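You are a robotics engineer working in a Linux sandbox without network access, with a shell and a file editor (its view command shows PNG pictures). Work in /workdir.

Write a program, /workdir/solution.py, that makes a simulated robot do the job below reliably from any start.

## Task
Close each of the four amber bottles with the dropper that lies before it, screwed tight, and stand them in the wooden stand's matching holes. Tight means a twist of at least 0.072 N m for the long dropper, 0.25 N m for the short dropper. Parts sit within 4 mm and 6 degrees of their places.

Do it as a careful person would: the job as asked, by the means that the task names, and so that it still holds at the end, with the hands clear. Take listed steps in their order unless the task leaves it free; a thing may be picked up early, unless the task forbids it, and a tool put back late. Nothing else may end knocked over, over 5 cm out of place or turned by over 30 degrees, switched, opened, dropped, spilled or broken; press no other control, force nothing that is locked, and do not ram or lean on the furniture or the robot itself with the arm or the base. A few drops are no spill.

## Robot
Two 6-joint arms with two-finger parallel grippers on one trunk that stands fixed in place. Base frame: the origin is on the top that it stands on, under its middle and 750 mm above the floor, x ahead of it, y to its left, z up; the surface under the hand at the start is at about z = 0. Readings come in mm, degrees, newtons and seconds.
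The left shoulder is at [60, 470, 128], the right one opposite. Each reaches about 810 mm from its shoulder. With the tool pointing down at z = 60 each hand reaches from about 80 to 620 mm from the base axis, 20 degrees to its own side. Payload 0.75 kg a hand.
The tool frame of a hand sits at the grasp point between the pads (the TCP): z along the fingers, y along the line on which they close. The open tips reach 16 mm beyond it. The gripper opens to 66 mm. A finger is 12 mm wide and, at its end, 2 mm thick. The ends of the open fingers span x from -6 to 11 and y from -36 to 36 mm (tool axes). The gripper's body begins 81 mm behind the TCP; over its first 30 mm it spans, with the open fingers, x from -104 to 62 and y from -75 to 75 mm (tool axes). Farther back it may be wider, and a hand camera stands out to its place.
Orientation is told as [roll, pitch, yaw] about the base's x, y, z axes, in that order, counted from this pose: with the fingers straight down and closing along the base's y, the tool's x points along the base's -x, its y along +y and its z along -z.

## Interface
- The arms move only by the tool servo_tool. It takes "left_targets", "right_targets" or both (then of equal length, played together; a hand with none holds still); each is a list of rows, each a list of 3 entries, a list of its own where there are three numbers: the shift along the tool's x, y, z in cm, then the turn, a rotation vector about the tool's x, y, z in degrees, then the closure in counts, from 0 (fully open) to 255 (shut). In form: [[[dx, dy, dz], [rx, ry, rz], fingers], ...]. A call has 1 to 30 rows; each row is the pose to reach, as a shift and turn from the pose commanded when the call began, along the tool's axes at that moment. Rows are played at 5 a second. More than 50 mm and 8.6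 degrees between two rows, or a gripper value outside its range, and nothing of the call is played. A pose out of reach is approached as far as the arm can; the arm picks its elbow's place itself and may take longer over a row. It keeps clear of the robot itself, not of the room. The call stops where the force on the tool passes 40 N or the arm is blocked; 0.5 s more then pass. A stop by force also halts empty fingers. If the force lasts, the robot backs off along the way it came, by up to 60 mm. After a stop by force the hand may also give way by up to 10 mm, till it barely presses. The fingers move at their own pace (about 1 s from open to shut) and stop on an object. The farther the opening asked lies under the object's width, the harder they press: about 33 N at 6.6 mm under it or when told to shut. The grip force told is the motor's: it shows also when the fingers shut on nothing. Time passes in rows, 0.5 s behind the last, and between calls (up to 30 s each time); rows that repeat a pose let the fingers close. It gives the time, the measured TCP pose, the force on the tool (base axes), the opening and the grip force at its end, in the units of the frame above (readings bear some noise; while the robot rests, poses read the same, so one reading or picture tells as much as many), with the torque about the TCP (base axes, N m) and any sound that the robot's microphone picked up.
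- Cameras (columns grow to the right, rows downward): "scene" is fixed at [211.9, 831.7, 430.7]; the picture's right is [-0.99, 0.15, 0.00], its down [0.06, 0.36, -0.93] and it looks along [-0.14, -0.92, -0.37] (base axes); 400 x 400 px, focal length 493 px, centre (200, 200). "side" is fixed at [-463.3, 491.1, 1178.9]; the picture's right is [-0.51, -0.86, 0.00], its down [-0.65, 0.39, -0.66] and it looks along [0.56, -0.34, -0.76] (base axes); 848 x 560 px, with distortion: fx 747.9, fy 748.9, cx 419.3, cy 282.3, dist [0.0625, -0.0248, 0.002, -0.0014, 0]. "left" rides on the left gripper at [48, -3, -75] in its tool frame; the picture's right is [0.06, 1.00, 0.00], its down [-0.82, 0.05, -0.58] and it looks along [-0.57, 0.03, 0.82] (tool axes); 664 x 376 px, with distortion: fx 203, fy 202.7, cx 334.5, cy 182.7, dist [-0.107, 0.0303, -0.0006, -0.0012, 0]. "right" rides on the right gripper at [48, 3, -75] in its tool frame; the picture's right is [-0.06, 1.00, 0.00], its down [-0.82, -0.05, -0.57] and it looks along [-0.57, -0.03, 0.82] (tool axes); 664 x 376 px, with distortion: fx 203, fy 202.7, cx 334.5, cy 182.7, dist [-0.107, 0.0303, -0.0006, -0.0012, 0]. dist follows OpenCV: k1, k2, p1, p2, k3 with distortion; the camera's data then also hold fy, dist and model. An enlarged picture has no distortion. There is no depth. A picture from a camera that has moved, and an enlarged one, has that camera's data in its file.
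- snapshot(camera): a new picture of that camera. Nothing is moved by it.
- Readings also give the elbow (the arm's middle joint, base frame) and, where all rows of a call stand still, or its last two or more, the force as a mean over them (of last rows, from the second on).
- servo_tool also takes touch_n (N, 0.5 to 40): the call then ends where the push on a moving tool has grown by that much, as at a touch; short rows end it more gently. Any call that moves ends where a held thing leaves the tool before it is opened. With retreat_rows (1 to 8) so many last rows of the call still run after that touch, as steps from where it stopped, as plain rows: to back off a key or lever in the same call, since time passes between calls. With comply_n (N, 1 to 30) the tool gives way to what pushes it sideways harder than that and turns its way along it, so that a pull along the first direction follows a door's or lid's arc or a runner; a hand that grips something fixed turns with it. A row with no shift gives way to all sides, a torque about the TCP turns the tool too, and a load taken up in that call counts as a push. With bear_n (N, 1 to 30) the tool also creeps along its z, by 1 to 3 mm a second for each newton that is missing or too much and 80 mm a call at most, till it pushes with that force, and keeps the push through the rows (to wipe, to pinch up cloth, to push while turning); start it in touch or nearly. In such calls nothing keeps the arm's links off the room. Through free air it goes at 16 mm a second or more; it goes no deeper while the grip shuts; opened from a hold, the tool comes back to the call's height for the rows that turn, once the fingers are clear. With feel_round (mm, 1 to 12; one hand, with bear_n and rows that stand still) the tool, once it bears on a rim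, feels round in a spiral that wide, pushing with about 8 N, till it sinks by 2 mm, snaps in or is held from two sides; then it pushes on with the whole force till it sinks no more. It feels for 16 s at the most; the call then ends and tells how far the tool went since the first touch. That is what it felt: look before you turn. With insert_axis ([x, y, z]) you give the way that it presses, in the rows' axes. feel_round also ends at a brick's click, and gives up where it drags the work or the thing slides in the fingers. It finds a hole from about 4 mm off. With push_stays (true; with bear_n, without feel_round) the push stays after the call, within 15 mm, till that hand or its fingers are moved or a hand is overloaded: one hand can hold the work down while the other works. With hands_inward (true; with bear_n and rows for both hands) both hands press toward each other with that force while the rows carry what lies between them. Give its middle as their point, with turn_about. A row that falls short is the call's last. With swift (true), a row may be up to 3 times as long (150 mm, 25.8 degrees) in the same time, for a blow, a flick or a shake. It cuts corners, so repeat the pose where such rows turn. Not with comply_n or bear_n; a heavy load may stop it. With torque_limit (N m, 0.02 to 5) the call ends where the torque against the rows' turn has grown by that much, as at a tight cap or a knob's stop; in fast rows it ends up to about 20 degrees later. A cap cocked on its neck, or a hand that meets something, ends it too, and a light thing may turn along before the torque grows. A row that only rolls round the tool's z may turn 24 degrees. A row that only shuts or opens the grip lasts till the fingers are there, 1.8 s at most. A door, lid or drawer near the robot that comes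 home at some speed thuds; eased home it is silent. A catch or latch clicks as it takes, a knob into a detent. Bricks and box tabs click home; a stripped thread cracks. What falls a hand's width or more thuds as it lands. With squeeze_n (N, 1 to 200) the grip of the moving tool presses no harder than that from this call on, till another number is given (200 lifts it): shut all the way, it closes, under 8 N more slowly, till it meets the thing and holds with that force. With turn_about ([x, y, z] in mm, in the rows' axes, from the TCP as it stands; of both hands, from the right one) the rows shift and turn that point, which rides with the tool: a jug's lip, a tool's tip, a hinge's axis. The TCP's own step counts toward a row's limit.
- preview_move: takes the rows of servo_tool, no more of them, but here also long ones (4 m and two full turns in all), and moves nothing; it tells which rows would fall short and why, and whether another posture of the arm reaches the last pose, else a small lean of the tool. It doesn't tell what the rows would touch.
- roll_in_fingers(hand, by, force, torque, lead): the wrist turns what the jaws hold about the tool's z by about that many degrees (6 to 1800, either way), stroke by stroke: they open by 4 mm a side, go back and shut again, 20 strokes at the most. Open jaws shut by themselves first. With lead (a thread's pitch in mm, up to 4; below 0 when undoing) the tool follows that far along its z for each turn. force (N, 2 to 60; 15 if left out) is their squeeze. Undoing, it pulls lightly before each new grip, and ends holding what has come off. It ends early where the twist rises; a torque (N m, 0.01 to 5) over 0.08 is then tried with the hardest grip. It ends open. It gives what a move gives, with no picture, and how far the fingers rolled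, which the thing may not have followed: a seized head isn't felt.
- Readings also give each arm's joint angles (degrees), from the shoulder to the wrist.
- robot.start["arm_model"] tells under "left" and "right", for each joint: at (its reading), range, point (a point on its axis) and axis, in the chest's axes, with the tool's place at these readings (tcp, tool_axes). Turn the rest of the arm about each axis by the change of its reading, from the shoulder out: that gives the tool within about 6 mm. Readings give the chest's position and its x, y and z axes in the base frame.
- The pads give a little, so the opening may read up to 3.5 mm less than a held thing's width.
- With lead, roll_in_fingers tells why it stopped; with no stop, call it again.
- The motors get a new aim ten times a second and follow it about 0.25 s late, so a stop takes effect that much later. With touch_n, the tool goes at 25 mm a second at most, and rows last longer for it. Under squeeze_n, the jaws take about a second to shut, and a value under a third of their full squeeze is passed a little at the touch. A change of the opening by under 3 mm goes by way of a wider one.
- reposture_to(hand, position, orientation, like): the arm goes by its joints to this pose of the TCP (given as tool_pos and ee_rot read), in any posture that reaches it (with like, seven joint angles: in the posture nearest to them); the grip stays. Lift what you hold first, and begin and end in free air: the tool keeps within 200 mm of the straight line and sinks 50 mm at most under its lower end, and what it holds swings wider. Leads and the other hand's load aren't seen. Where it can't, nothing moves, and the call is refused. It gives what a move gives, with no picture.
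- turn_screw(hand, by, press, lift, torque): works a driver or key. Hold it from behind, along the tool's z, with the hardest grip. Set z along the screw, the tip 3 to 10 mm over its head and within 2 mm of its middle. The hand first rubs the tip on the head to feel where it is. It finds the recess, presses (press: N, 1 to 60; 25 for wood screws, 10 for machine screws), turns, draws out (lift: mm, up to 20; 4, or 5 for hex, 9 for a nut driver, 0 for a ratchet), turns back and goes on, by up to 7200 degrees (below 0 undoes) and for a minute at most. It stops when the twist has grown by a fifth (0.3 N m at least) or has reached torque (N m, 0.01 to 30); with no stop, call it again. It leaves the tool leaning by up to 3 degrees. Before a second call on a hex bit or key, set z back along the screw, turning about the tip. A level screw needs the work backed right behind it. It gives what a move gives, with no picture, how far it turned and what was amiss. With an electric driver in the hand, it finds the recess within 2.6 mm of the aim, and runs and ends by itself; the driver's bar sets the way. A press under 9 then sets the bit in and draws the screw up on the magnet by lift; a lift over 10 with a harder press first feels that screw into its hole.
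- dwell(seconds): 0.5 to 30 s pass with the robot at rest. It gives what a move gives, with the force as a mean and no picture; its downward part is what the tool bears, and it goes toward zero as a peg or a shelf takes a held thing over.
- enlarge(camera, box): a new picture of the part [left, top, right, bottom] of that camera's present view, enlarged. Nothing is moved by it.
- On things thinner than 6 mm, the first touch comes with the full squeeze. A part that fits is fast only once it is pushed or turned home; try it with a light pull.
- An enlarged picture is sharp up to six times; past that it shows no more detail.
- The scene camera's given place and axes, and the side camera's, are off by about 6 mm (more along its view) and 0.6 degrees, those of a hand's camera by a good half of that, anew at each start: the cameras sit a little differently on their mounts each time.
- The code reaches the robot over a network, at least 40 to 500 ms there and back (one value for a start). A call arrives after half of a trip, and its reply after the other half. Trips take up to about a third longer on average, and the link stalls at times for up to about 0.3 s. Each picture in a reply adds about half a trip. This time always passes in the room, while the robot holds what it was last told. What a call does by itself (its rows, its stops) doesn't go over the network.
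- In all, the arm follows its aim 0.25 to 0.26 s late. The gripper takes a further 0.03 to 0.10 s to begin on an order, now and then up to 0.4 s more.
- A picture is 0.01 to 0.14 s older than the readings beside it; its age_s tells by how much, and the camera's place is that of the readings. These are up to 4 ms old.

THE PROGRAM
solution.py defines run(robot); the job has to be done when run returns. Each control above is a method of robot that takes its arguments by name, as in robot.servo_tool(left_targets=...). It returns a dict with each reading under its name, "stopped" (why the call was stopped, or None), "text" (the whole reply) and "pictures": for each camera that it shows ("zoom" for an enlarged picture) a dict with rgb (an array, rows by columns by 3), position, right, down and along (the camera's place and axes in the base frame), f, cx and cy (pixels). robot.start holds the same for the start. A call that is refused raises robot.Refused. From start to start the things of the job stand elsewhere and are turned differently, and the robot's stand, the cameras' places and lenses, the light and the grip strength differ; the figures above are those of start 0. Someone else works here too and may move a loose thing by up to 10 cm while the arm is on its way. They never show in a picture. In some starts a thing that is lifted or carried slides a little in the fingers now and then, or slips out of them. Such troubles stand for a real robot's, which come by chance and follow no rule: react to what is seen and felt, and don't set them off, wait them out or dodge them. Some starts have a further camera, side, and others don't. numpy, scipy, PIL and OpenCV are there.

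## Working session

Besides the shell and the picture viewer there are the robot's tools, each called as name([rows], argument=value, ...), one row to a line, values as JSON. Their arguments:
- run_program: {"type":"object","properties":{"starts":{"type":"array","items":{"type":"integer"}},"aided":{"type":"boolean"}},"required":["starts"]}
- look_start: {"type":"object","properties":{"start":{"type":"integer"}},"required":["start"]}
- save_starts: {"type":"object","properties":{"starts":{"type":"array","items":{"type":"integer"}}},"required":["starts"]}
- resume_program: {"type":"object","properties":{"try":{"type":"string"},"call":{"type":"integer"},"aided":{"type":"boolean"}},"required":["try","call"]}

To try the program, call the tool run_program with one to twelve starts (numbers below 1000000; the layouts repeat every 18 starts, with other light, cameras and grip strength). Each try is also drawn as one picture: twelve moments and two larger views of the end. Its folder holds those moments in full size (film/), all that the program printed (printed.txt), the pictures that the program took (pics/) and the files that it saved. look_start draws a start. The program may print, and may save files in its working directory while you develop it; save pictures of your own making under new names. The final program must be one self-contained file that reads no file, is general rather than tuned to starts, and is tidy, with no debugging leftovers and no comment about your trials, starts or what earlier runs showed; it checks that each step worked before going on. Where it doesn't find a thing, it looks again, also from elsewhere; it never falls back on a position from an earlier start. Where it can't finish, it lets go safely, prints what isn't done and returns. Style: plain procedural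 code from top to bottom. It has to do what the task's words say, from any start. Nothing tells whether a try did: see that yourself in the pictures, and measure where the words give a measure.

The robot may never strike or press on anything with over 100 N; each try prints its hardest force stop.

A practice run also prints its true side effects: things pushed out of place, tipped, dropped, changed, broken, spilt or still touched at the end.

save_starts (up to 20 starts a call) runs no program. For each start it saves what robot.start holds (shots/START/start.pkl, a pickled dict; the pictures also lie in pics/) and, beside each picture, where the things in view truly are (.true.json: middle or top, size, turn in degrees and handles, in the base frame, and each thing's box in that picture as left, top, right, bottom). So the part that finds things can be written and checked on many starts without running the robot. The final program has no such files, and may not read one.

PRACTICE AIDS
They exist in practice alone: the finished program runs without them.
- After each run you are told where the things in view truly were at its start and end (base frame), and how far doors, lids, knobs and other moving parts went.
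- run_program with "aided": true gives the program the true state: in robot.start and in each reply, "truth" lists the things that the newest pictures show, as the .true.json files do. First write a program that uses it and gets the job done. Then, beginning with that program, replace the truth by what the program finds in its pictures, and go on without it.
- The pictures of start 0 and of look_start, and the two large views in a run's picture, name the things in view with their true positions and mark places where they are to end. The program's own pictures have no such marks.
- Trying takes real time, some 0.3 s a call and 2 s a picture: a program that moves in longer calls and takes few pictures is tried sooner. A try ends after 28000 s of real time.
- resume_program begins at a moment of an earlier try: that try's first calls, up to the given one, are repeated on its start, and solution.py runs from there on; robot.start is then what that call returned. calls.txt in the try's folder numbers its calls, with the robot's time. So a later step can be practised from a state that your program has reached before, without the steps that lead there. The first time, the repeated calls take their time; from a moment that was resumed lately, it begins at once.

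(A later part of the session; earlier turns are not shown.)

```bash
cd /workdir && cat src/p3.py
```

```text
# ---------------------------------------------------------------- finding the things

# Poses of the left hand (x, y, z, azimuth, pitch, roll); the right hand's are their mirror images.
PARK = (250, 400, 260, -20, 90, 0)
WAIT = (255, 310, 220, -92, 0, 0)
VIEWPOINTS = [(190, 380, 290, 20, 90, 0), (190, 150, 230, -120, 30, 180), (260, 280, 280, 70, 90, 0),
              (190, 50, 280, 0, 75, 0), (170, 160, 230, -20, 60, 0), (290, 30, 250, -175, 90, 0),
              (160, 260, 250, 20, 90, 180), (250, 220, 220, -120, 45, 0)]


def own_pose(arm, x, y, z, azimuth, pitch, roll):
    return frame([x, y * arm.sign, z], pointing(azimuth * arm.sign, pitch, roll * arm.sign))


def park(arm):
    travel(arm, own_pose(arm, *PARK))


def stand_by(arm):
    """Takes an arm out of the other's way."""
    if not arm.load:
        park(arm)
    elif from_side(arm):
        glide(arm, own_pose(arm, *WAIT))


def get_ready(robot):
    start = robot.start
    world.robot, world.things, world.stand, world.far_edge = robot, [], None, 400
    world.arms = [SimpleNamespace(name=name, sign=sign, offset=np.zeros(6), fitted=np.zeros(12),
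                                  side=np.zeros(6), grip=0, load=None) for name, sign in (('left', 1), ('right', -1))]
    for arm in world.arms:
        arm.shoulder = np.add(start['chest position'], start['arm_model'][arm.name]['point'][1])
    note(start)
    for arm in world.arms:
        picture = start['pictures'][arm.name]
        arm.mount = arm.rough_mount = arm.told_mount = inv(tool(arm)) @ camera_frame(picture)
        arm.lens = np.array([[picture['f'], 0, picture['cx']],
                             [0, picture.get('fy', picture['f']), picture['cy']], [0, 0, 1]])
        arm.distortion = np.array(picture.get('dist', np.zeros(5)), float)
        arm.size = np.array(picture['rgb'].shape[1::-1])


def learn_table(arm, views):
    """Notes how the bare table looks to this camera."""
    def usual(name):
        values = []
        for view in views:
            rows, columns = np.mgrid[:view.bright.shape[0] // 2:8, :view.bright.shape[1]:8].reshape(2, -1)
            places = np.array([on_level(view, spot, 0) for spot in np.c_[columns, rows]])
            bare = (np.abs(places[:, 0] - 240) < 130) & (np.abs(places[:, 1] - 120) < 300)
            values.append(getattr(view, name)[rows[bare], columns[bare]])
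        return np.median(np.concatenate(values))

    arm.table_bright, arm.table_amber, arm.table_red = usual('bright'), usual('amber'), usual('red')


def survey():
    """Looks over the table from many sides; calibrates both arms on the bottles and caps seen."""
    marks = []
    for arm in world.arms:
        views, tips = [], []
        for i, viewpoint in enumerate(VIEWPOINTS):
            swing(arm, own_pose(arm, *viewpoint))
            views.append(look(arm, WIDE))
            if i in (2, 5, 6):
                tips.append(look(arm, FINGERTIPS))
        swing(arm, own_pose(arm, *PARK))
        locate_camera(arm, tips)
        learn_table(arm, views)
        arm.views = views
    waiting = [view for arm in world.arms for view in arm.views]
    for view in waiting:
        view.count = len(blobs(view))
    for view in sorted(waiting, key=lambda view: (-view.arm.sign, -view.count)):
        view.pose = forward(view.arm, view.read + view.arm.offset) @ view.arm.mount
        match(blobs(view), marks)
        if any(len(mark.blobs) > 1 for mark in marks):
            adjust([mark for mark in marks if len(mark.blobs) > 1])
    return marks


def standing(place):
    return frame([place[0], place[1], 0])


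def lying(place, azimuth, stem=SHORT_STEM):
    """The pose of a cap with its middle at a place and its stem along an azimuth; its x points up."""
    dip = 5 if stem == LONG_STEM else 0
    axes = turn(azimuth * Z) @ turn((dip - 90) * Y)
    return frame([place[0], place[1], radius_of('cap') + dip / 4], axes) @ frame(-15 * Z)


def middle_of(thing):
    return carry(thing.pose, (15 if thing.kind == 'cap' else height_of(thing.kind) / 2) * Z)


def top_of(bottle):
    """How tall a bottle is, with its dropper if that is on it."""
    return height_of(bottle.kind) + (height_of('cap') - RESTING if bottle.dropper else 0)


def cap_on(bottle, pose):
    """The pose of the cap on a bottle that has the given pose."""
    return pose @ frame((height_of(bottle.kind) - (SCREWED if bottle.tight else RESTING)) * Z)


def nearer_arm(place):
    return min(world.arms, key=lambda arm: norm(place - arm.shoulder))


def go_see(arm, place):
    """Takes a hand to where its camera has a place on the table in clear view."""
    for pitch in (70, 80, 90, 100, 110, 60, 50, 40):
        axes = pointing(bearing(place - arm.shoulder), pitch)
        pose = frame(place - axes[:, 2] * (210 - place[2]) / -axes[2, 2], axes)
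        if within_reach(arm, pose, 5) and norm((carry(pose, -HAND * Z) - arm.shoulder)[:2]) > 170:
            break
    travel(arm, pose)


def find_lying(view, place):
    """The pose of the cap that lies near a place, whichever way it points, and how well it fits."""
    scored = [(slide_onto(view, 'cap', lying(place, azimuth), 20)[1], azimuth) for azimuth in range(0, 360, 15)]
    azimuth = max(scored)[1]
    return max((fit_shape(view, 'cap', lying(place, way), [2, 10, 10, 10, 2], span=20)
                for way in (azimuth, azimuth + 180)), key=lambda fit: fit[1])


def inspect(arm, family, place):
    """Looks closely at what may be a bottle or a dropper. None if it is neither."""
    go_see(arm, place)
    if family == 'cap':
        pose, share = find_lying(look_at(arm, [place], 42), place)
        thing = SimpleNamespace(kind='cap', pose=pose, on_table=True, missing=False, stem=0)
        if share > 0.55:
            view = look_at(arm, carry(pose, [[0, 0, 0], [0, 0, -LONG_STEM]]), 15)
            thing.longish = stem_contrast(view, pose, SHORT_STEM + 8, LONG_STEM - 10)
            dbg('stem', 1000 * thing.longish, 1000 * stem_contrast(view, pose, 5, 25))
    else:
        kinds = ('large',) if family == 'large' else ('slim', 'squat')
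        view = look_at(arm, carry(standing(place), [[0, 0, 0], [0, 0, height_of(kinds[0])]]), 38)
        fits = [fit_shape(view, kind, standing(place), [10, 10, 1.5, 0.3, 0.3], span=25) for kind in kinds]
        (pose, share), kind = max(zip(fits, kinds), key=lambda pair: pair[0][1])
        thing = SimpleNamespace(kind=kind, pose=pose, on_table=True, missing=False, dropper=None, tight=False,
                                placed=False, slimmish=fits[0][1] - fits[-1][1])
        dbg('slimmish', thing.slimmish)
    dbg('inspect', arm.name, family, place, middle_of(thing), share, check(thing))
    return thing if share > (0.55 if family == 'cap' else 0.45) else None


def find_things():
    """Finds the bottles and droppers and pairs them in the order in which they stand in their row."""
    found = {'large': [], 'small': [], 'cap': []}
    wanted = {'large': 1, 'small': 3, 'cap': 4}
    for _ in range(3):
        marks = survey()
        while True:
            due = [mark for family in wanted for mark in sorted(
                (mark for mark in marks if mark.family == family and all(
                    norm((mark.place - middle_of(thing))[:2]) > 30 for thing in found[family])),
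                key=lambda mark: -len(mark.blobs))[:wanted[family] - len(found[family])]]
            if not due:
                break
            mark = max(due, key=lambda mark: mark.place[1])
            marks = [rest for rest in marks if rest is not mark]
            arm = nearer_arm(mark.place)
            park(other(arm))
            thing = inspect(arm, mark.family, mark.place)
            if thing and all(norm(middle_of(thing) - middle_of(known)) > 15 for known in found[mark.family]):
                found[mark.family].append(thing)
                world.things.append(thing)
        for arm in world.arms:
            park(arm)
        if all(len(found[family]) == wanted[family] for family in wanted):
            break
    else:
        raise Trouble('not all bottles and droppers were found')
    world.far_edge = max([380] + [middle_of(thing)[0] + 45 for thing in world.things])
    slim = max(found['small'], key=lambda thing: thing.slimmish)
    long = max(found['cap'], key=lambda thing: thing.longish)
    for thing in found['small']:
        thing.kind = 'slim' if thing is slim else 'squat'
    for thing in found['cap']:
        thing.stem = LONG_STEM if thing is long else SHORT_STEM
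    for thing in world.things:
        thing.name = f'{thing.kind} bottle' if thing.kind != 'cap' else 'long dropper' if thing is long else 'short dropper'
    bottles = found['large'] + sorted(found['small'], key=lambda thing: (thing is not slim, -thing.pose[1, 3]))
    droppers = sorted(found['cap'], key=lambda thing: (thing is not long, -middle_of(thing)[1]))
    return list(zip(bottles, droppers))


def find_again(thing):
    """Searches the table for a thing that is no longer where it was, beginning where it was last."""
    family = 'small' if thing.kind in ('slim', 'squat') else thing.kind
    free = [arm for arm in world.arms if not arm.load]
    known = [middle_of(rest) for rest in world.things if rest is not thing and rest.on_table
             and (rest.kind == 'cap') == (thing.kind == 'cap')]
    last = np.r_[np.clip(middle_of(thing)[:2], [100, -200], [380, 480]), 10]
    places = sorted((np.array([x, y, 10]) for x in (140, 320) for y in (-150, 50, 230, 410)),
                    key=lambda place: norm(place - last))
    for place in [last] + places:
        arm = min(free, key=lambda arm: norm(place - arm.shoulder))
        stand_by(other(arm))
        go_see(arm, place)
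        for blob in sorted(blobs(look(arm, WIDE)), key=lambda blob: norm(blob.place - last)):
            if blob.family == family and all(norm((blob.place - rest)[:2]) > 25 for rest in known):
                seen = inspect(arm, family, blob.place)
                if seen and all(norm(middle_of(seen) - rest) > 15 for rest in known):
                    thing.pose, thing.on_table, thing.missing = seen.pose, True, False
                    return
    raise Trouble(f'the {thing.name} is nowhere to be seen')


def move_stand(pose):
    """Notes the stand's pose; the bottles in it go along."""
    for thing in world.things:
        if thing.kind != 'cap' and thing.placed:
            thing.pose = pose @ inv(world.stand) @ thing.pose
    world.stand = pose


def find_stand(arm):
    """Finds the wooden stand on the arm's own side of the table."""
    for x, y, z in ((330, 300, 280), (280, 180, 280), (330, 420, 280), (220, 300, 280)):
        travel(arm, own_pose(arm, x, y, z, 0, 90, 0))
        view = look(arm, WIDE)
        pose = place_stand(view, tool(arm)[:3, 3])
        if pose is not None:
            pose, length = fit_stand(look_at(arm, carry(pose, [-STAND, STAND]), 15), pose)
            dbg('stand', pose[:3, 3], bearing(pose[:3, 0]), length)
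            if length > 300:
                move_stand(pose)
                return
    raise Trouble('the stand was not found')
```

```bash
cd /workdir && cat src/p4.py
```

```text
# ---------------------------------------------------------------- keeping clear

def hand_points(arm, opening):
    """Points on the gripper and on what it holds, in the tool frame."""
    points = [[x * (4.7 + 0.17 * back), side * (opening / 2 + out * (3 + 0.53 * back)), TIPS - back]
              for back in (0, 10, 20, 35, 50, 65, 80) for x in (-1, 1) for side in (-1, 1) for out in (0, 1)]
    for xs, ys, zs in (((-22, 22), range(-75, 76, 25), (-81, -105)), ((36, 62), (-15, 15), (-60, -90)),
                       ((-104, -65), (-21, 21), (-105, -145)), ((-30, 30), (-35, 35), (-150, -HAND))):
        points += [[x, y, z] for x in xs for y in ys for z in zs]
    if arm.load and arm.load.kind == 'cap':
        points += list(carry(arm.hold, [-arm.load.stem * Z, height_of('cap') * Z]))
    elif arm.load:
        points += list(carry(arm.hold, radius_of(arm.load.kind) * np.array([X, Y, -X, -Y])))
    return np.array(points)


def posts(skip=None):
    """What stands on the table, as upright cylinders: x, y, radius and top."""
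    found = [[0, 0, 58, 70], [-15, 0, 40, 900]] + [[*arm.shoulder[:2], 85, 170] for arm in world.arms]
    for thing in world.things:
        if thing is skip or not thing.on_table:
            continue
        if thing.kind == 'cap':
            found += [[*carry(thing.pose, along * Z)[:2], 10.5, 21] for along in (8, 20, 32)]
            found += [[*carry(thing.pose, -along * Z)[:2], 4, 14] for along in np.arange(5, thing.stem, 8)]
        else:
            found.append([*thing.pose[:2, 3], radius_of(thing.kind), thing.pose[2, 3] + top_of(thing)])
    return np.array(found)


def clearance(arm, poses, opening, skip=None):
    """How near the hand comes to the things, to the other hand and to the cluttered back of the table."""
    points = np.vstack([carry(pose, hand_points(arm, opening)) for pose in poses])
    cylinders = posts(skip)
    beside = norm(points[:, None, :2] - cylinders[:, :2], axis=2) - cylinders[:, 2]
    nearest = np.maximum(beside, points[:, 2:] - cylinders[:, 3]).min()
    left = points[points[:, 1] > -90]
    for behind, height in ((0, 130), (15, 185), (65, 300)):
        nearest = np.maximum(world.far_edge + behind - left[:, 0], left[:, 2] - height).min(initial=nearest)
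    mate = carry(tool(other(arm)), hand_points(other(arm), other(arm).width))
    return min(nearest, norm(points[::3, None] - mate, axis=2).min() - 15)


def travel(arm, pose):
    """Moves through free air, by way of a high pose near the shoulder if the direct way is not clear."""
    start, end = arm.read + arm.offset, joints_for(arm, pose)
    if np.abs(end - start).max() < 1.5:
        return

    def high(q):
        return np.array([q[0], -4, 84, q[3], np.clip(q[4] + (q[1] + q[2] - 80) * np.cos(np.radians(q[3])), 25, 120), q[5]])

    routes, gaps = [[start, end], [start, high((start + end) / 2), end], [start, high(start), high(end), end]], []
    for route in routes:
        path = [q for a, b in zip(route, route[1:]) for q in np.linspace(a, b, 12)]
        gaps.append(min(clearance(arm, [forward(arm, q) for q in path[1:-1]], arm.width), 15))
        if gaps[-1] == 15:
            break
    dbg('travel', arm.name, np.array(gaps), start, end, when=gaps[0] < 15)
    swing(arm, *[forward(arm, q) for q in routes[int(np.argmax(gaps))][1:]])


# ---------------------------------------------------------------- picking up and putting down

PINCH_OPENING = 38


def grasp_pose(thing, plan):
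    """The tool's pose for pinching a thing from above: a bottle's neck or cap, or a dropper's collar."""
    lean = np.radians(plan.lean)
    if thing.kind == 'cap':
        point, azimuth = carry(thing.pose, COLLAR / 2 * Z), bearing(-thing.pose[:3, 2]) + plan.swerve
        depth = (6.8 - 4.7 * np.sin(lean)) / np.cos(lean)
    else:
        point = carry(thing.pose, (height_of(thing.kind) - (4 if thing.dropper else 6.5)) * Z)
        azimuth, depth = plan.outward + plan.swerve, 6
    return frame(point, pointing(azimuth, 90 - plan.lean)) @ frame((depth - TIPS) * Z)


def lift_for(thing):
    """How far a thing must be raised to pass over the others."""
    return 25 + max([60] + [top_of(rest) for rest in world.things
                            if rest is not thing and rest.on_table and rest.kind != 'cap' and not rest.placed])


def plan_grasp(arm, thing):
    """The swerve and lean that leave the most room round the hand, with their merit; None if out of reach."""
    plans, outward = [], bearing(thing.pose[:3, 3] - arm.shoulder)
    swerves, cost = ((0, -14, 14), 0.8) if thing.kind == 'cap' else (range(-150, 151, 15), 0.01)
    for swerve in swerves:
        for lean in (0, 10, 20, 30):
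            plan = SimpleNamespace(outward=outward, swerve=swerve, lean=lean)
            pose = grasp_pose(thing, plan)
            if within_reach(arm, pose, 3) and within_reach(arm, raised(pose, lift_for(thing) + 10), 3):
                room = clearance(arm, [pose], PINCH_OPENING, skip=thing)
                plan.merit = min(room, 18) - 0.15 * lean - cost * abs(swerve)
                plans.append(plan)
    return max(plans, key=lambda plan: plan.merit, default=None)


def sight(arm, thing):
    """Takes the pose of a thing on the table anew from a close picture."""
    if thing.kind == 'cap':
        kind, spread = 'cap', [2, 6, 6, 6, 1.5]
        guess = lying(middle_of(thing), bearing(-thing.pose[:3, 2]), thing.stem)
    elif thing.dropper:
        kind, spread, guess = 'cap', [6, 6, 2, 0.5, 0.5], cap_on(thing, frame(thing.pose[:3, 3]))
    else:
        kind, spread, guess = thing.kind, [6, 6, 2, 0.3, 0.3], standing(thing.pose[:3, 3])
    view = look_at(arm, carry(guess, [[0, 0, 0], [0, 0, height_of(kind)]]), radius_of(kind) + 14)
    pose, share = fit_shape(view, kind, guess, spread, span=14)
    if kind != thing.kind:
        pose = pose @ inv(cap_on(thing, np.eye(4)))
    dbg('sight', thing.kind, share, pose[:3, 3] - thing.pose[:3, 3], check(thing, pose))
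    if share < (0.55 if kind == 'cap' else 0.4):
        thing.missing = True
        raise Trouble(f'the {thing.name} is not where it was')
    thing.pose = pose


def centred(hold, height):
    """A round thing's pose in the tool frame after flat fingers have closed on it at a height on its axis."""
    axis = unit(hold[:3, 2] * [1, 0, 1])
    return frame(carry(hold, height * Z) * [1, 0, 1], np.c_[np.cross(Y, axis), Y, axis]) @ frame(-height * Z)


def grip(arm, thing, pose, height):
    """Shuts the fingers on a thing that has the given pose, at a height on its axis."""
    arm.load, arm.hold, thing.on_table = thing, centred(inv(tool(arm)) @ pose, height), False
    fingers(arm, 0)
    dbg('gripped', arm.name, arm.width)


def let_go(arm, opening=PINCH_OPENING):
    arm.load = None
    fingers(arm, opening)


def held(arm):
    return tool(arm) @ arm.hold


def from_side(arm):
    """Whether the arm holds a bottle by its body."""
    return bool(arm.load) and arm.load.kind != 'cap' and abs(arm.hold[0, 2]) > 0.8


def sight_held(arm):
    """Takes the pose of the bottle in a hand anew if it has slid in the fingers."""
    kind, guess = arm.load.kind, held(arm)
    ends = [[0, 0, 0], [0, 0, height_of(kind)]]
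    view = look_at(arm, carry(guess, ends), radius_of(kind) + 8)
    pivot = height_of(kind) - (BELOW_LIP[kind] if from_side(arm) else 5)
    pose, share = fit_shape(view, kind, guess, [1.5, 0.5, 2, 1, 2], pivot=pivot)
    dbg('held', arm.name, share, (inv(guess) @ pose)[:3, 3], turn_of((inv(guess) @ pose)[:3, :3]), check(arm.load, guess), check(arm.load, pose))
    if share > 0.45 and norm(carry(pose, ends) - carry(guess, ends), axis=1).max() > 4:
        arm.hold = inv(tool(arm)) @ pose


def pick(arm, thing):
    """Picks a thing up from the table and lifts it over the others."""
    plan = plan_grasp(arm, thing)
    if plan is None:
        raise Trouble(f'the {thing.name} is out of reach')
    dbg('pick', arm.name, thing.kind, plan.swerve, plan.lean, plan.merit)
    grasp = grasp_pose(thing, plan)
    travel(arm, raised(grasp, lift_for(thing)))
    if thing.kind == 'cap' or thing.dropper:
        fingers(arm, PINCH_OPENING)
        glide(arm, raised(grasp, 55))
        sight(arm, thing)
    else:
        fingers(arm, OPEN)
        glide(arm, frame(max(30 - 1.5 * plan.lean, 0) * unit(grasp[:3, 0] * [1, 1, 0])) @ raised(grasp, 45))
        sight(arm, thing)
        fingers(arm, PINCH_OPENING)
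    grasp = grasp_pose(thing, plan)
    over = raised(grasp, 40 if thing.kind != 'cap' and thing.dropper else 24)
    glide(arm, over)
    settle(arm, over, 2)
    if glide(arm, raised(grasp, 0.3), stride=10) > 6:
        thing.missing = True
        raise Trouble(f'something is in the way of the fingers at the {thing.name}')
    settle(arm, grasp)
    dbg('at grasp', (inv(grasp) @ tool(arm))[:3, 3], check(thing))
    grip(arm, thing, thing.pose, COLLAR / 2 if thing.kind == 'cap' else height_of(thing.kind) - 6)
    glide(arm, raised(grasp, lift_for(thing)), stride=20)


def upright(arm, place, height, azimuth):
    """The tool pose that holds a bottle upright with its point at `height` on a place."""
    lean = np.degrees(np.arctan2(-arm.hold[0, 2], -arm.hold[2, 2]))
    return frame(place, pointing(azimuth, 90 - lean)) @ frame(-carry(arm.hold, height * Z))


def set_down(arm):
    """Puts the held thing on a free spot that both hands reach."""
    thing, cylinders = arm.load, posts()
    spots = [np.array([x, y, 0]) for x in range(150, 311, 20) for y in range(-60, 41, 20)
             if all(norm([x, y] - mate.shoulder[:2]) < 530 for mate in world.arms)]
    spot = max(spots, key=lambda spot: min((norm(cylinders[:, :2] - spot[:2], axis=1) - cylinders[:, 2]).min(), 80)
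               - norm(spot - [220, -10, 0]) / 20)

    def on_spot():
        if thing.kind == 'cap':
            return lying(spot - thing.stem / 2 * X, 0, thing.stem) @ inv(arm.hold)
        return upright(arm, spot, 0, bearing(spot - arm.shoulder))

    travel(arm, raised(on_spot(), lift_for(thing)))
    if thing.kind != 'cap':
        sight_held(arm)
    glide(arm, raised(on_spot(), 12))
    touch_down(arm, raised(on_spot(), 12), lambda: tool(arm)[2, 3])
    dbg('set down', held(arm)[:3, 3] - spot, check(thing, held(arm)))
    thing.pose, thing.on_table = held(arm) if thing.kind == 'cap' else standing(held(arm)[:3, 3]), True
    let_go(arm)
    glide(arm, raised(tool(arm), 70), stride=20)
```

```bash
cd /workdir && cat src/p5.py
```

```text
# ---------------------------------------------------------------- closing a bottle

BELOW_LIP = {'large': 43, 'slim': 39, 'squat': 39}  # where the holder grips
STROKE = 120  # the hand's roll to either side
TIGHT = {LONG_STEM: 0.072 + 0.12, SHORT_STEM: 0.25 + 0.07}  # N m: the twist asked for, and more for friction
COCKED = 8  # a cap that leans more than this does not sit on its thread
# Where a part is tried, one after the other, if it does not go in at once.
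ASIDES = [radius * turn(angle * Z)[:, 0] for radius, angle in (
    (0, 0), (2.8, 0), (0, 0), (1.8, 180), (1.8, 90), (1.8, 270), (1.5, 0),
    (3.2, 180), (3.2, 60), (3.2, 300), (3.2, 120), (3.2, 240))]


def station(worker):
    """Where a bottle's lip is while it is being closed."""
    return np.array([250, 50 * worker.sign, 200])


def with_y(pose, way):
    """The same pose of a round thing, turned about its axis so that its y is nearest to `way`."""
    across = unit(np.cross(way, pose[:3, 2]))
    return frame(pose[:3, 3], np.c_[across, np.cross(pose[:3, 2], across), pose[:3, 2]])


def side_grasp(holder, kind, pose):
    """The holder's pose round the body of a bottle."""
    pose = with_y(pose, own_pose(holder, *WAIT)[:3, 1])
    return pose @ frame((height_of(kind) - BELOW_LIP[kind]) * Z, turn(90 * Y))


def present(holder):
    """Brings the bottle in the holder's hand to the station, upright."""
    foot = frame(station(other(holder)) - height_of(holder.load.kind) * Z)
    glide(holder, with_y(foot, own_pose(holder, *WAIT)[:3, 1]) @ inv(holder.hold))


def hand_over(worker, holder):
    """The holder takes the bottle's body from the side while the worker holds its neck."""
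    bottle, lip = worker.load, station(worker)
    kind = bottle.kind
    travel(holder, own_pose(holder, *WAIT))
    fingers(holder, OPEN)
    travel(worker, upright(worker, lip, height_of(kind), bearing(lip - worker.shoulder)))
    pose = held(worker)
    for back, spread in ((70, [5, 5, 5, 2, 2]), (30, [1.5, 3, 1.5, 0.5, 0.5])):
        glide(holder, side_grasp(holder, kind, pose) @ frame(-back * Z))
        view = look_at(holder, carry(pose, [[0, 0, 0], [0, 0, height_of(kind)]]), radius_of(kind) + 14)
        pose, share = fit_shape(view, kind, with_y(pose, tool(holder)[:3, 1]), spread, span=12 if back > 50 else 0)
        dbg('side', share, pose[:3, 3] - held(worker)[:3, 3], check(bottle, pose))
        if share < 0.3:
            raise Trouble(f'the {holder.name} hand does not see the {bottle.name}')
    grasp = side_grasp(holder, kind, pose)
    glide(holder, grasp, stride=15)
    settle(holder, grasp, 1.5)
    lip = height_of(kind) * Z
    world.mismatch = world.mismatch_above = carry(held(worker), lip) - carry(pose, lip)
    grip(holder, bottle, pose, height_of(kind) - BELOW_LIP[kind])
    let_go(worker)
    glide(worker, raised(tool(worker), 45))
    stand_by(holder)


def presented(holder):
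    """The pose of the holder's bottle as the worker must take it, since the two arms' errors differ."""
    return frame(world.mismatch) @ held(holder)


def over_neck(worker, pose, kind, gap):
    """The worker's pose that holds the dropper on a bottle's axis, its collar `gap` over the lip."""
    cap = with_y(pose, pointing(-20 * worker.sign, 0, 180)[:, 1]) @ frame((height_of(kind) + gap) * Z)
    return cap @ inv(worker.hold)


def line_up(worker, holder, first):
    """Measures where the stem is beside the bottle's axis, corrects for it and tells how far off it was.

    Each hand's camera tells that across its own line of sight, so the errors of the two arms drop out.
    The first look, with the whole stem in view, also tells how the dropper leans in the fingers.
    """
    kind, cap, axis = holder.load.kind, held(worker), held(holder)[:3, 2]
    length = worker.load.stem - 9 if first else 11
    ends, lip = carry(cap, [[0, 0, -2], [0, 0, -length]]), height_of(kind) * Z
    ways, gaps = [axis], [[0, 0]]
    for arm, shift, spread in ((holder, -world.mismatch, 1.5), (worker, np.zeros(3), 5)):
        guess = with_y(frame(shift) @ presented(holder), tool(arm)[:3, 1])
        view = look_at(arm, np.vstack([ends + shift, carry(guess, lip - 36 * Z)]), radius_of(kind) + 4)
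        bottle, share = fit_shape(view, kind, guess, [0.05, spread, spread, 0.02, 0.02], span=12 * (arm is worker))
        stem, clearness = (ends, 1) if arm is worker else fit_stem(
            view, ends + shift, 0.15 * length if first else 0, 13 if first else 5)
        mouth = carry(bottle, lip)
        ways.append(unit(np.cross(axis, mouth - view.pose[:3, 3])))
        gaps.append((stem - mouth) @ ways[-1])
        dbg(' stem', arm.name, share, float(clearness), gaps[-1], (inv(guess) @ bottle)[:3, 3])
        if share < 0.12 or clearness < (0.35 if first else 0.6):
            if first:
                raise Trouble('the stem and the neck are not seen clearly')
            gaps[-1] = [0, 0]
    upper, lower = np.linalg.solve(ways, gaps).T
    if first:
        lean = np.degrees(np.cross(cap[:3, 2], unit(axis * (length - 2) + upper - lower)))
        worker.hold = worker.hold @ frame(-2 * Z, turn(lean @ cap[:3, :3])) @ frame(2 * Z)
    error = ends[0] - upper - carry(presented(holder), lip)
    world.mismatch = world.mismatch + error - (error @ axis) * axis
    dbg('line up', upper, lower, world.mismatch, collar_gap(worker, holder), true_gap())
    return max(norm(upper), norm(lower))


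def collar_gap(worker, holder):
    return (inv(presented(holder)) @ held(worker))[2, 3] - height_of(holder.load.kind)


def seat(worker, holder):
    """Lowers the collar over the neck. If it stays on the lip, lifts it and tries a little to the side."""
    kind, gaps = holder.load.kind, []
    for aside in ASIDES:
        goal = over_neck(worker, frame(aside) @ presented(holder), kind, 4)
        glide(worker, goal, stride=8)
        settle(worker, goal, 0.8)
        dbg('over lip', aside[:2], collar_gap(worker, holder), true_gap())
        gaps.append(touch_down(worker, goal, lambda: collar_gap(worker, holder)))
        dbg('touched', gaps[-1], true_gap())
        if gaps[-1] < max(max(gaps) - 5, -RESTING - 1.5):
            return
        glide(worker, raised(tool(worker), 11 - collar_gap(worker, holder)), stride=6)
    raise Trouble('the collar does not go over the neck')


def insert(worker, holder):
    """Lowers the dropper's stem into the bottle and leaves its cap resting on the neck."""
    bottle, dropper = holder.load, worker.load
    kind, stem = bottle.kind, dropper.stem
    stand_by(holder)
    sight_held(holder)
    if tool(worker)[2, 0] < 0.5:
        travel(worker, own_pose(worker, 250, 150, 260, -20, 90, 0))
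    travel(worker, over_neck(worker, frame(station(worker) - height_of(kind) * Z), kind, stem + 30))
    present(holder)
    for gap, first in ((stem + 15, True), (27, False)):
        for _ in range(4):
            goal = over_neck(worker, presented(holder), kind, gap)
            glide(worker, goal, stride=12)
            if collar_gap(worker, holder) > gap + 7:
                raise Trouble('the stem has met the lip')
            settle(worker, goal, 1.5)
            if line_up(worker, holder, first) < 2.5:
                break
        else:
            raise Trouble('the stem does not line up with the neck')
    seat(worker, holder)
    bottle.dropper, bottle.turned = dropper, 0
    let_go(worker)
    glide(worker, tool(worker) @ frame(-40 * Z), stride=15)
    dbg('released', true_gap())
    glide(worker, raised(tool(worker), 60))


def over_cap(worker, holder, angle, height=0):
    """The worker's pose from above, `height` over its place round the collar, its last joint at an angle."""
    cap = cap_on(holder.load, presented(holder))
    azimuth = bearing(cap[:3, 3] - worker.shoulder) - angle - worker.offset[5]
    return with_y(cap, pointing(azimuth)[:, 1]) @ frame((2 + TIPS + height) * Z, DOWN)


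def reach_over(worker, holder):
    """Takes the worker's open hand over the neck of the bottle that the holder presents."""
    present(holder)
    world.mismatch = world.mismatch_above
    if tool(worker)[2, 0] > 0.5:
        glide(worker, over_cap(worker, holder, STROKE * worker.sign, 55))
    else:
        travel(worker, over_cap(worker, holder, np.clip(worker.read[5], -STROKE, STROKE), 55))


def sight_cap(worker, holder):
    """Takes the place of the cap on the held bottle anew. Tells whether it sits straight."""
    guess = cap_on(holder.load, presented(holder))
    view = look_at(worker, carry(guess, [[0, 0, 0], [0, 0, height_of('cap')]]), 20)
    seen, share = fit_shape(view, 'cap', guess, [3, 3, 3, 3, 3], pivot=COLLAR / 2, span=12)
    straight = angle_between(seen[:3, 2], guess[:3, 2]) < COCKED
    dbg('cap', share, carry(seen, COLLAR / 2 * Z) - carry(guess, COLLAR / 2 * Z), angle_between(seen[:3, 2], guess[:3, 2]), true_gap())
    if share < 0.4:
        holder.load.dropper.missing, holder.load.dropper, holder.load.tight = True, None, False
        raise Trouble(f'the dropper is not on the {holder.load.name}')
    if straight:
        world.mismatch = world.mismatch + carry(seen, COLLAR / 2 * Z) - carry(guess, COLLAR / 2 * Z)
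    return straight


def come_round(worker, holder, angle, height=0, opening=PINCH_OPENING):
    """Brings the open fingers round the collar, or lower. Tells whether a cap sits straight there."""
    fingers(worker, opening)
    roll(worker, angle)
    glide(worker, over_cap(worker, holder, angle, 45))
    straight = bool(holder.load.dropper) and sight_cap(worker, holder)
    goal = over_cap(worker, holder, angle, height)
    glide(worker, goal, stride=15)
    settle(worker, goal, 1.0)
    return straight


def twist(arm):
    """The mean twist that a resting hand keeps up about its axis."""
    return np.mean([-tool(arm)[:3, 2] @ note(world.robot.dwell(seconds=0.5))[arm.name + '_torque'] for _ in range(4)])


def screw(worker, holder):
    """Turns the cap down from above, stroke by stroke, till it bears the twist that is asked for."""
    bottle, wanted = holder.load, TIGHT[holder.load.dropper.stem]
    reach_over(worker, holder)
    for _ in range(5):
        come_round(worker, holder, -STROKE)
        fingers(worker, 0, 15)
        reply = roll(worker, STROKE, pace=9, press=2.5, torque_limit=0.1)
        bottle.turned += worker.read[5] + STROKE
        dbg('stroke', bottle.turned, reply[worker.name + '_torque'][2], worker.width, true_gap())
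        if reply['stopped']:
            break
    for _ in range(3):
        straight = come_round(worker, holder, -STROKE)
        fingers(worker, 0)
        for _ in range(10):
            reply = roll(worker, worker.read[5] + 2, pace=1)
            dbg(' tighten', worker.read[5], reply[worker.name + '_torque'][2], worker.width, reply[worker.name + '_grasp_force'], true_gap())
            if reply[worker.name + '_torque'][2] > wanted and twist(worker) > wanted:
                dbg('TIGHT', straight, true_gap())
                bottle.tight = straight and bottle.turned > 360
                if bottle.tight:
                    return
                roll(worker, -STROKE - 40, pace=9)
                raise Trouble(f'the cap is jammed on the {bottle.name}')
    raise Trouble(f'the {bottle.name} does not get tight')


def take_back(worker, holder):
    """The worker takes the bottle from above, by its cap if that is tight, and the holder draws away."""
    bottle = holder.load
    if norm(tool(worker)[:3, 3] - over_cap(worker, holder, 0)[:3, 3]) > 25:
        reach_over(worker, holder)
    across = bearing(station(worker) - worker.shoulder)
    height = 0 if bottle.tight else RESTING + 5 - BELOW_LIP[bottle.kind]
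    opening = PINCH_OPENING if bottle.tight else OPEN
    come_round(worker, holder, across, height, opening)
    grip(worker, bottle, presented(holder), height_of(bottle.kind) - 5 + height)
    let_go(holder, OPEN)
    glide(holder, tool(holder) @ frame(-60 * Z), stride=20)
    glide(holder, own_pose(holder, *WAIT))
    sight_held(worker)


# ---------------------------------------------------------------- the stand

def put_in_stand(arm, hole):
    """Stands the held bottle in a hole of the stand."""
    bottle = arm.load

    def floor():
        return carry(world.stand, [HOLES[hole][1], 0, HOLE_FLOOR])

    def over_hole(height):
        return upright(arm, floor() + height * Z, 0, bearing(world.stand[:3, 0]))

    def see_hole(height):
        glide(arm, over_hole(height))
        view = look_at(arm, [floor() + 18 * Z], 65)
        pose, length = fit_stand(view, world.stand)
        dbg('stand', pose[:3, 3] - world.stand[:3, 3], length)
        if length < 100:
            glide(arm, over_hole(clear))
            find_stand(arm)
            raise Trouble('the stand has moved')
        move_stand(pose)
        pose, share = fit_shape(view, bottle.kind, held(arm), [4, 2, 0.05, 0.02, 0.02], foot=True)
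        dbg('foot', share, pose[:3, 3] - held(arm)[:3, 3], pose[:3, 3] - floor(), true_foot(bottle, hole))
        if share > 0.6:
            arm.hold = inv(tool(arm)) @ pose

    clear = 20 + max([50] + [top_of(rest) for rest in world.things if rest.kind != 'cap' and rest.placed])
    travel(arm, over_hole(clear))
    see_hole(70)
    for aside in ASIDES[:1] + ASIDES[2:7]:
        see_hole(38)
        goal = frame(aside) @ over_hole(26)
        glide(arm, goal, stride=10)
        settle(arm, goal, 0.8)
        dbg('over hole', true_foot(bottle, hole))
        level = touch_down(arm, goal, lambda: held(arm)[2, 3] - floor()[2])
        dbg('down', level, true_foot(bottle, hole))
        if level < 8:
            break
        glide(arm, raised(tool(arm), 25), stride=8)
    else:
        raise Trouble(f'the {bottle.name} does not go into its hole')
    bottle.pose, bottle.on_table = frame(floor()), True
    let_go(arm)
    glide(arm, over_hole(55), stride=15)
    sight(arm, bottle)
    dbg('stood', bottle.pose[:3, 3] - floor(), true_foot(bottle, hole))
    if norm(carry(bottle.pose, height_of(bottle.kind) * Z) - floor() - height_of(bottle.kind) * Z) > 7:
        raise Trouble(f'the {bottle.name} does not sit in its hole')
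    bottle.placed = True
    glide(arm, over_hole(clear))


# ---------------------------------------------------------------- the job

def choose_worker(bottle, dropper):
    """The hand that has more room at both parts; the right one if even, since it also serves the stand."""
    def merit(arm):
        on_bottle, on_dropper = plan_grasp(arm, bottle), plan_grasp(arm, dropper)
        if on_dropper is None:
            return -1000
        return min(on_dropper.merit, on_bottle.merit if on_bottle else 0, 12) + 3 * (arm.name == 'right')

    return max(world.arms, key=merit)


def next_step(bottle, dropper, hole):
    """Does the one step that is due, going by where the bottle and its dropper are. True when all are done."""
    right = world.arms[1]
    carrier = next((arm for arm in world.arms if arm.load is bottle), None)
    if bottle.missing:
        find_again(bottle)
    elif dropper.missing:
        find_again(dropper)
    elif carrier is None:
        arm = right if bottle.tight else choose_worker(bottle, dropper)
        if plan_grasp(arm, bottle) is None:
            arm = other(arm)
        stand_by(other(arm))
        pick(arm, bottle)
    elif not from_side(carrier):
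        if bottle.tight and carrier is right:
            put_in_stand(right, hole)
        elif bottle.tight or plan_grasp(carrier, dropper) is None:
            set_down(carrier)
        else:
            hand_over(carrier, other(carrier))
    elif other(carrier).load:
        insert(other(carrier), carrier)
    elif bottle.dropper and not bottle.tight:
        screw(other(carrier), carrier)
    elif bottle.tight or plan_grasp(other(carrier), dropper) is None:
        take_back(other(carrier), carrier)
    else:
        stand_by(carrier)
        pick(other(carrier), dropper)
    return bottle.placed


def put_away():
    """Does one step toward empty hands. True when they are empty."""
    for arm in sorted(world.arms, key=from_side):
        if from_side(arm):
            take_back(other(arm), arm)
        elif arm.load:
            stand_by(other(arm))
            set_down(arm)
        else:
            continue
        return False
    return True


def draw_back():
    """Parts the hands and takes them clear after a step has failed."""
    for arm in sorted(world.arms, key=from_side):
        servo(arm, np.zeros((5, 2, 3)))
        if arm.load is None or (arm.load is other(arm).load and not from_side(arm)):
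            level = abs(tool(arm)[2, 2]) < 0.5
            let_go(arm, max(arm.width, OPEN if level else PINCH_OPENING))
            if level:
                glide(arm, tool(arm) @ frame(-45 * Z), stride=15)
                continue
        if not from_side(arm):
            glide(arm, raised(tool(arm), np.clip(330 - tool(arm)[2, 3], 0, 110)), stride=15)
    return True


def persist(step, *parts):
    """Repeats a step till it tells that all is done, drawing back after each failure. False if it never does."""
    failures, failed = 0, False
    for _ in range(40):
        try:
            if failed:
                draw_back()
            failed = False
            if step(*parts):
                return True
        except (Trouble, world.robot.Refused) as trouble:
            print(f'Trouble: {trouble}.')
            dbg('TROUBLE', trouble)
            failures, failed = failures + 1, True
            if failures > 4:
                break
    return False


def look_round():
    world.things = []
    world.pairs = find_things()
    find_stand(world.arms[1])
    return True


def withdraw():
    for arm in world.arms:
        park(arm)
    return True


def run(robot):
    get_ready(robot)
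    if not (persist(withdraw) and persist(look_round)):
        print('Not done: no bottle is closed, since the things were not all found.')
        return
    for hole, (bottle, dropper) in enumerate(world.pairs):
        dbg('=====', hole, bottle.kind)
        if not persist(next_step, bottle, dropper, hole):
            print(f'Not done: the {bottle.name} is not closed and in its hole.')
            persist(draw_back)
            if not persist(put_away):
                print('Not done: the remaining bottles, since a hand could not put its load down.')
                return
    persist(withdraw)
```

```bash
cd /workdir && cat dev/off.py && cat dev/wrap.py && cat dev/build.sh && cat dev/stats.py && cat dev/sub.py && ls runs | tail -15 && ls dev
```

```text
# off.py: offline access to calibrated views of a run.  G,views = load(run)
import sys,pickle,io,contextlib,os,numpy as np,cv2
np.set_printoptions(precision=1,suppress=True,linewidth=200)
def program():
    G={'__name__':'sol'}; exec(compile(open('/workdir/solution.py').read(),'solution.py','exec'),G); return G
def load(run,G=None,upto=44):
    G=G or program(); log=pickle.load(open(f'/workdir/runs/{run}/log.pkl','rb'))
    G['_D']['proxy']=p=G['_Proxy'](None,log,upto); G['_D']['file']=io.StringIO()
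    cache=f'/workdir/runs/{run}/world.pkl'; W=G['world']
    if os.path.exists(cache): W.__dict__.update(pickle.load(open(cache,'rb'))); W.robot=p
    else:
        G['get_ready'](p); G['survey']()
        for a in W.arms: a.views=None
        pickle.dump({k:v for k,v in W.__dict__.items() if k!='robot'},open(cache,'wb'))
    G['_D']['file']=None; G['_D']['fits']=[]
    return G,log
def at(G,log,n):
    "state after call n; returns the view if it is a picture"
    G['_D']['proxy'].log=log[:n+1]
    G['note'](next(e[2] for e in log[n::-1] if 'left_ee_rot' in e[2]))
    return G['view_of'](n) if log[n][0]=='enlarge' else None
def draw(v,*sets):
    im=np.ascontiguousarray((255*(v.rgb[...,::-1]/255.)**.6).astype('uint8'))
    for uv,c in zip(sets,[(0,255,0),(255,0,255),(0,255,255),(255,255,0)]):
        for u in np.atleast_2d(uv): cv2.circle(im,tuple(np.clip(u+.5,-1e4,1e4).astype(int).tolist()),1,c,-1)
    return im
def outline(G,v,kind,pose):
    P=G['contour'](kind,(np.linalg.inv(pose)@v.pose)[:3,3])[0]; return G['pixels'](v,G['carry'](pose,P))[::3]
def cases(pattern,*fns):
    import glob
    for f in sorted(glob.glob(f'/workdir/runs/{pattern}/cases.pkl')):
        for c in pickle.load(open(f,'rb')):
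            if c.fn in fns:
                c.rgb=cv2.imdecode(c.png,1); rgb=cv2.GaussianBlur(c.rgb.astype(np.float32),(0,0),.7); t=rgb.sum(2)+30
                c.bright=rgb.mean(2); c.amber=(rgb[...,0]-rgb[...,2])/t; c.red=(rgb[...,0]-rgb[...,1])/t; c.lab=f'{c.run[:3]}/{c.run[9:]} {c.n}'
                yield c
def fresh():
    G={'__name__':'sol','dbg':lambda *a,**k:0}; exec(compile(''.join(open(f'/workdir/src/p{i}.py').read() for i in range(1,6)),'src','exec'),G); return G


# ======== DEV WRAPPER (not part of the final program) ========
import pickle as _pk, os as _os, json as _js, glob as _gl, time as _tm, traceback as _tb
class _Proxy:
    def __init__(s, robot, old=None, upto=0, folder=None):
        s._r = robot; s.Refused = getattr(robot, 'Refused', Exception); s.log = []; s.old = old; s.upto = upto
        s.start = old[0][2] if old else robot.start
        s.log.append(('start', {}, s.start))
    def __getattr__(s, name):
        def call(**kw):
            n = len(s.log)
            if s.old and n <= s.upto:
                if s.old[n][0] != name: raise SystemExit(f'replay mismatch at {n}: {s.old[n][0]} vs {name}')
                s.log.append(s.old[n]); r = dict(s.old[n][2])
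                if 'pictures' in r: r['pictures'] = {k: dict(p, rgb=cv2.imdecode(p['rgb'], 1)) for k, p in r['pictures'].items()}
                return r
            if s._r is None: raise SystemExit('end of replay')
            r = getattr(s._r, name)(**kw)
            c = {k: v for k, v in r.items() if k != 'pictures'}
            if r.get('pictures'): c['pictures'] = {k: dict(p, rgb=cv2.imencode('.png', p['rgb'])[1]) for k, p in r['pictures'].items()}
            s.log.append((name, kw, c))
            if name == 'servo_tool' and r['stopped']: dbg('STOP', r['stopped'][:150])
            for l in r['text'].split('\n'):
                if 'sound' in l or 'heard' in l: dbg('SOUND', l[:150])
            _watch(r)
            return r
        return call
_D = dict(file=None, t0=_tm.time())
def dbg(*a, when=True):
    if not when: return
    p = _D['proxy']; clock = next((e[2]['clock'] for e in p.log[::-1] if 'clock' in e[2]), 0)
    with np.printoptions(precision=1, suppress=True, linewidth=200):
        print(f'[{len(p.log)-1} {clock:.0f}s]', *[round(x, 2) if isinstance(x, float) else x for x in a], file=_D['file'], flush=True)
def truth(word):
    p = _D['proxy']
    for e in p.log[::-1]:
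        if e[2].get('truth') is not None: return [t for t in e[2]['truth'] if word in t['name']]
    return []
_fit0 = fit_shape
def fit_shape(view, kind, *a, **k):
    pose, share = _fit0(view, kind, *a, **k)
    pts = contour(kind, (inv(pose) @ view.pose)[:3, 3])[0]
    _D.setdefault('fits', []).append((view.n, kind, pixels(view, carry(pose, pts)), share))
    return pose, share
_look0 = look
def look(arm, box):
    v = _look0(arm, box); v.n = len(_D['proxy'].log) - 1; return v
def view_of(n):
    p = _D['proxy']; name, kw, r = p.old[n]; pic = dict(r['pictures']['zoom']); pic['rgb'] = cv2.imdecode(pic['rgb'], 1)
    keep = world.robot; world.robot = SimpleNamespace(enlarge=lambda **k: dict(pictures=dict(zoom=pic)))
    v = _look0(world.arms[kw['camera'] == 'right'], kw['box']); world.robot = keep; v.n = n; v.rgb = pic['rgb']; return v
def all_truth(word):
    p = _D['proxy']; return list({tuple(t['centre']): t for e in (p.old or p.log) for t in e[2].get('truth') or [] if word in t['name']}.values())
def check(thing, pose=None):
    pose = thing.pose if pose is None else pose; cap = thing.kind == 'cap'
    T = [t for t in truth('dropper') if ('bottle' in t['name']) != cap]
    if not T: return ''
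    def mid(t): return carry(pose, ((39.6 - t['size'][2] / 2) if cap else t['size'][2] / 2) * Z)
    t = min(T, key=lambda t: norm(mid(t) - t['centre'])); e = mid(t) - t['centre']
    return f"<{t['name'][:5]} err {e.round(1)} tilt {angle_between(pose[:3, 2], Z):.1f}/{t['tilt']}" + (f" az {bearing(-pose[:3, 2]):.1f}/{(t['yaw'] + 270) % 360 - 180}>" if cap and t['tilt'] > 45 else '>')
def _lifted():
    T = [t for t in truth('dropper') if t['centre'][2] > 100]
    return next((t for t in T if 'bottle' in t['name']), None), next((t for t in T if 'bottle' not in t['name']), None)
def true_gap():
    b, d = _lifted()
    if not b or not d: return '<none>'
    g = d['centre'][2] + d['size'][2] / 2 - 39.6 - b['centre'][2] - b['size'][2] / 2
    return f"<gap {g:.1f} xy {np.subtract(d['centre'], b['centre'])[:2]} tilt {d['tilt']}/{b['tilt']} yaw {(b['yaw'] - d['yaw']) % 360:.0f}>"
def true_foot(bottle, hole):
    S = truth('stand'); T = truth('dropper bottle')
    if not S or not T: return '<none>'
    f = np.array(S[0]['centre']) * [1, 1, 0] - turn(S[0]['yaw'] * Z)[:, 0] * HOLES[hole][1] + HOLE_FLOOR * Z
    t = min(T, key=lambda t: norm((t['centre'] - f)[:2]))
    return f"<foot {t['centre'] - f - t['size'][2] / 2 * Z} tilt {t['tilt']}>"
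def _watch(r):
    old = _D.setdefault('at', {})
    for t in r.get('truth') or []:
        if 'dropper' in t['name'] or 'stand' in t['name']:
            key = (t['name'], t['size'][2]); near = old.setdefault(key, [])
            if t['centre'][2] < t['size'][2] / 2 + 2 and (t['centre'][2] < 16 or 'bottle' in t['name']) and all(norm(np.subtract(t['centre'], c)) > 8 for c in near):
                near.append(t['centre']); dbg('  T', t['name'], t['centre'], t['yaw'], t.get('tilt'), when=len(_D['proxy'].log) > 46)
_run0 = run
def run(robot):
    old, upto = None, 0
    if _RESUME: old, upto = _pk.load(open(f'/workdir/runs/{_RESUME[0]}/log.pkl', 'rb')), _RESUME[1]
    _D['proxy'] = p = _Proxy(robot, old, upto); _D['file'] = open('dbg.txt', 'w') if robot else None
    try: _run0(p)
    except Exception: dbg(_tb.format_exc()); print(_tb.format_exc()[-600:])
    finally:
        if robot: _pk.dump(p.log, open('log.pkl', 'wb')); _pk.dump(_D.get('fits', []), open('fits.pkl', 'wb')); dbg('real', _tm.time() - _D['t0'])
#!/bin/bash
# build.sh [extra.py] ; RESUME="('run',n)" for resume ; FINAL=1 for the clean program
cd /workdir
if [ -n "$FINAL" ]; then cat src/p[0-9].py | grep -v '^ *dbg(' > solution.py; else
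{ cat src/p[0-9].py $1; echo "_RESUME = ${RESUME:-None}"; cat dev/wrap.py; } > solution.py; fi
python3 -m py_compile solution.py
import re,glob,sys
for f in sorted(glob.glob(f'/workdir/runs/{sys.argv[1]}*/dbg.txt')):
    out=[];n=0
    for l in open(f):
        l=l.strip(); w=l.split()
        if '=====' in l: out.append('|')
        if '] touched' in l: out.append(f'{float(w[3]):.0f}')
        if '] released' in l: out.append('R'+(w[4][:-2] if len(w)>4 else ''))
        if '] stroke' in l: t=w[3]
        if '] TIGHT' in l: out.append(f't{float(t):.0f}')
        if '] down' in l: out.append(f'd{float(w[3]):.0f}')
        if 'TROUBLE' in l: out.append('!')
    print(f[23:-8],' '.join(out))
def sub(path, *pairs):
    path='/workdir/'+path; s=open(path).read()
    for a,b in pairs:
        if isinstance(a,tuple):
            i=s.index(a[0]); k=s.index(a[1],i) if a[1] else len(s); s=s[:i]+b+s[k:]
        else:
            assert s.count(a)==1,(path,a,s.count(a))
            s=s.replace(a,b)
    open(path,'w').write(s)
011_start2
011_start5
011_start8
012_start21
012_start24
012_start27
012_start29
012_start30
012_start32
012_start35
012_start36
012_start37
012_start40
012_start43
012_start49
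a2.py
a3.py
a4.py
a5.py
a6.py
a7.py
a8.py
a9.py
base.py
build.sh
dump.py
e2.py
e3.py
e4.py
fing.pkl
fits.pkl
grab.py
lag.py
lag2.py
lay.py
lay2.py
layouts.pkl
model.pkl
mont.py
moves.py
obs.pkl
off.py
order_views.py
prof.py
replay.py
show.py
sim_views.py
slides.py
sol_010.py
sol_011.py
sol_012.py
stats.py
sub.py
t1.py
t2.py
t3.py
vis.py
wrap.py
x1.py
x2.py
```

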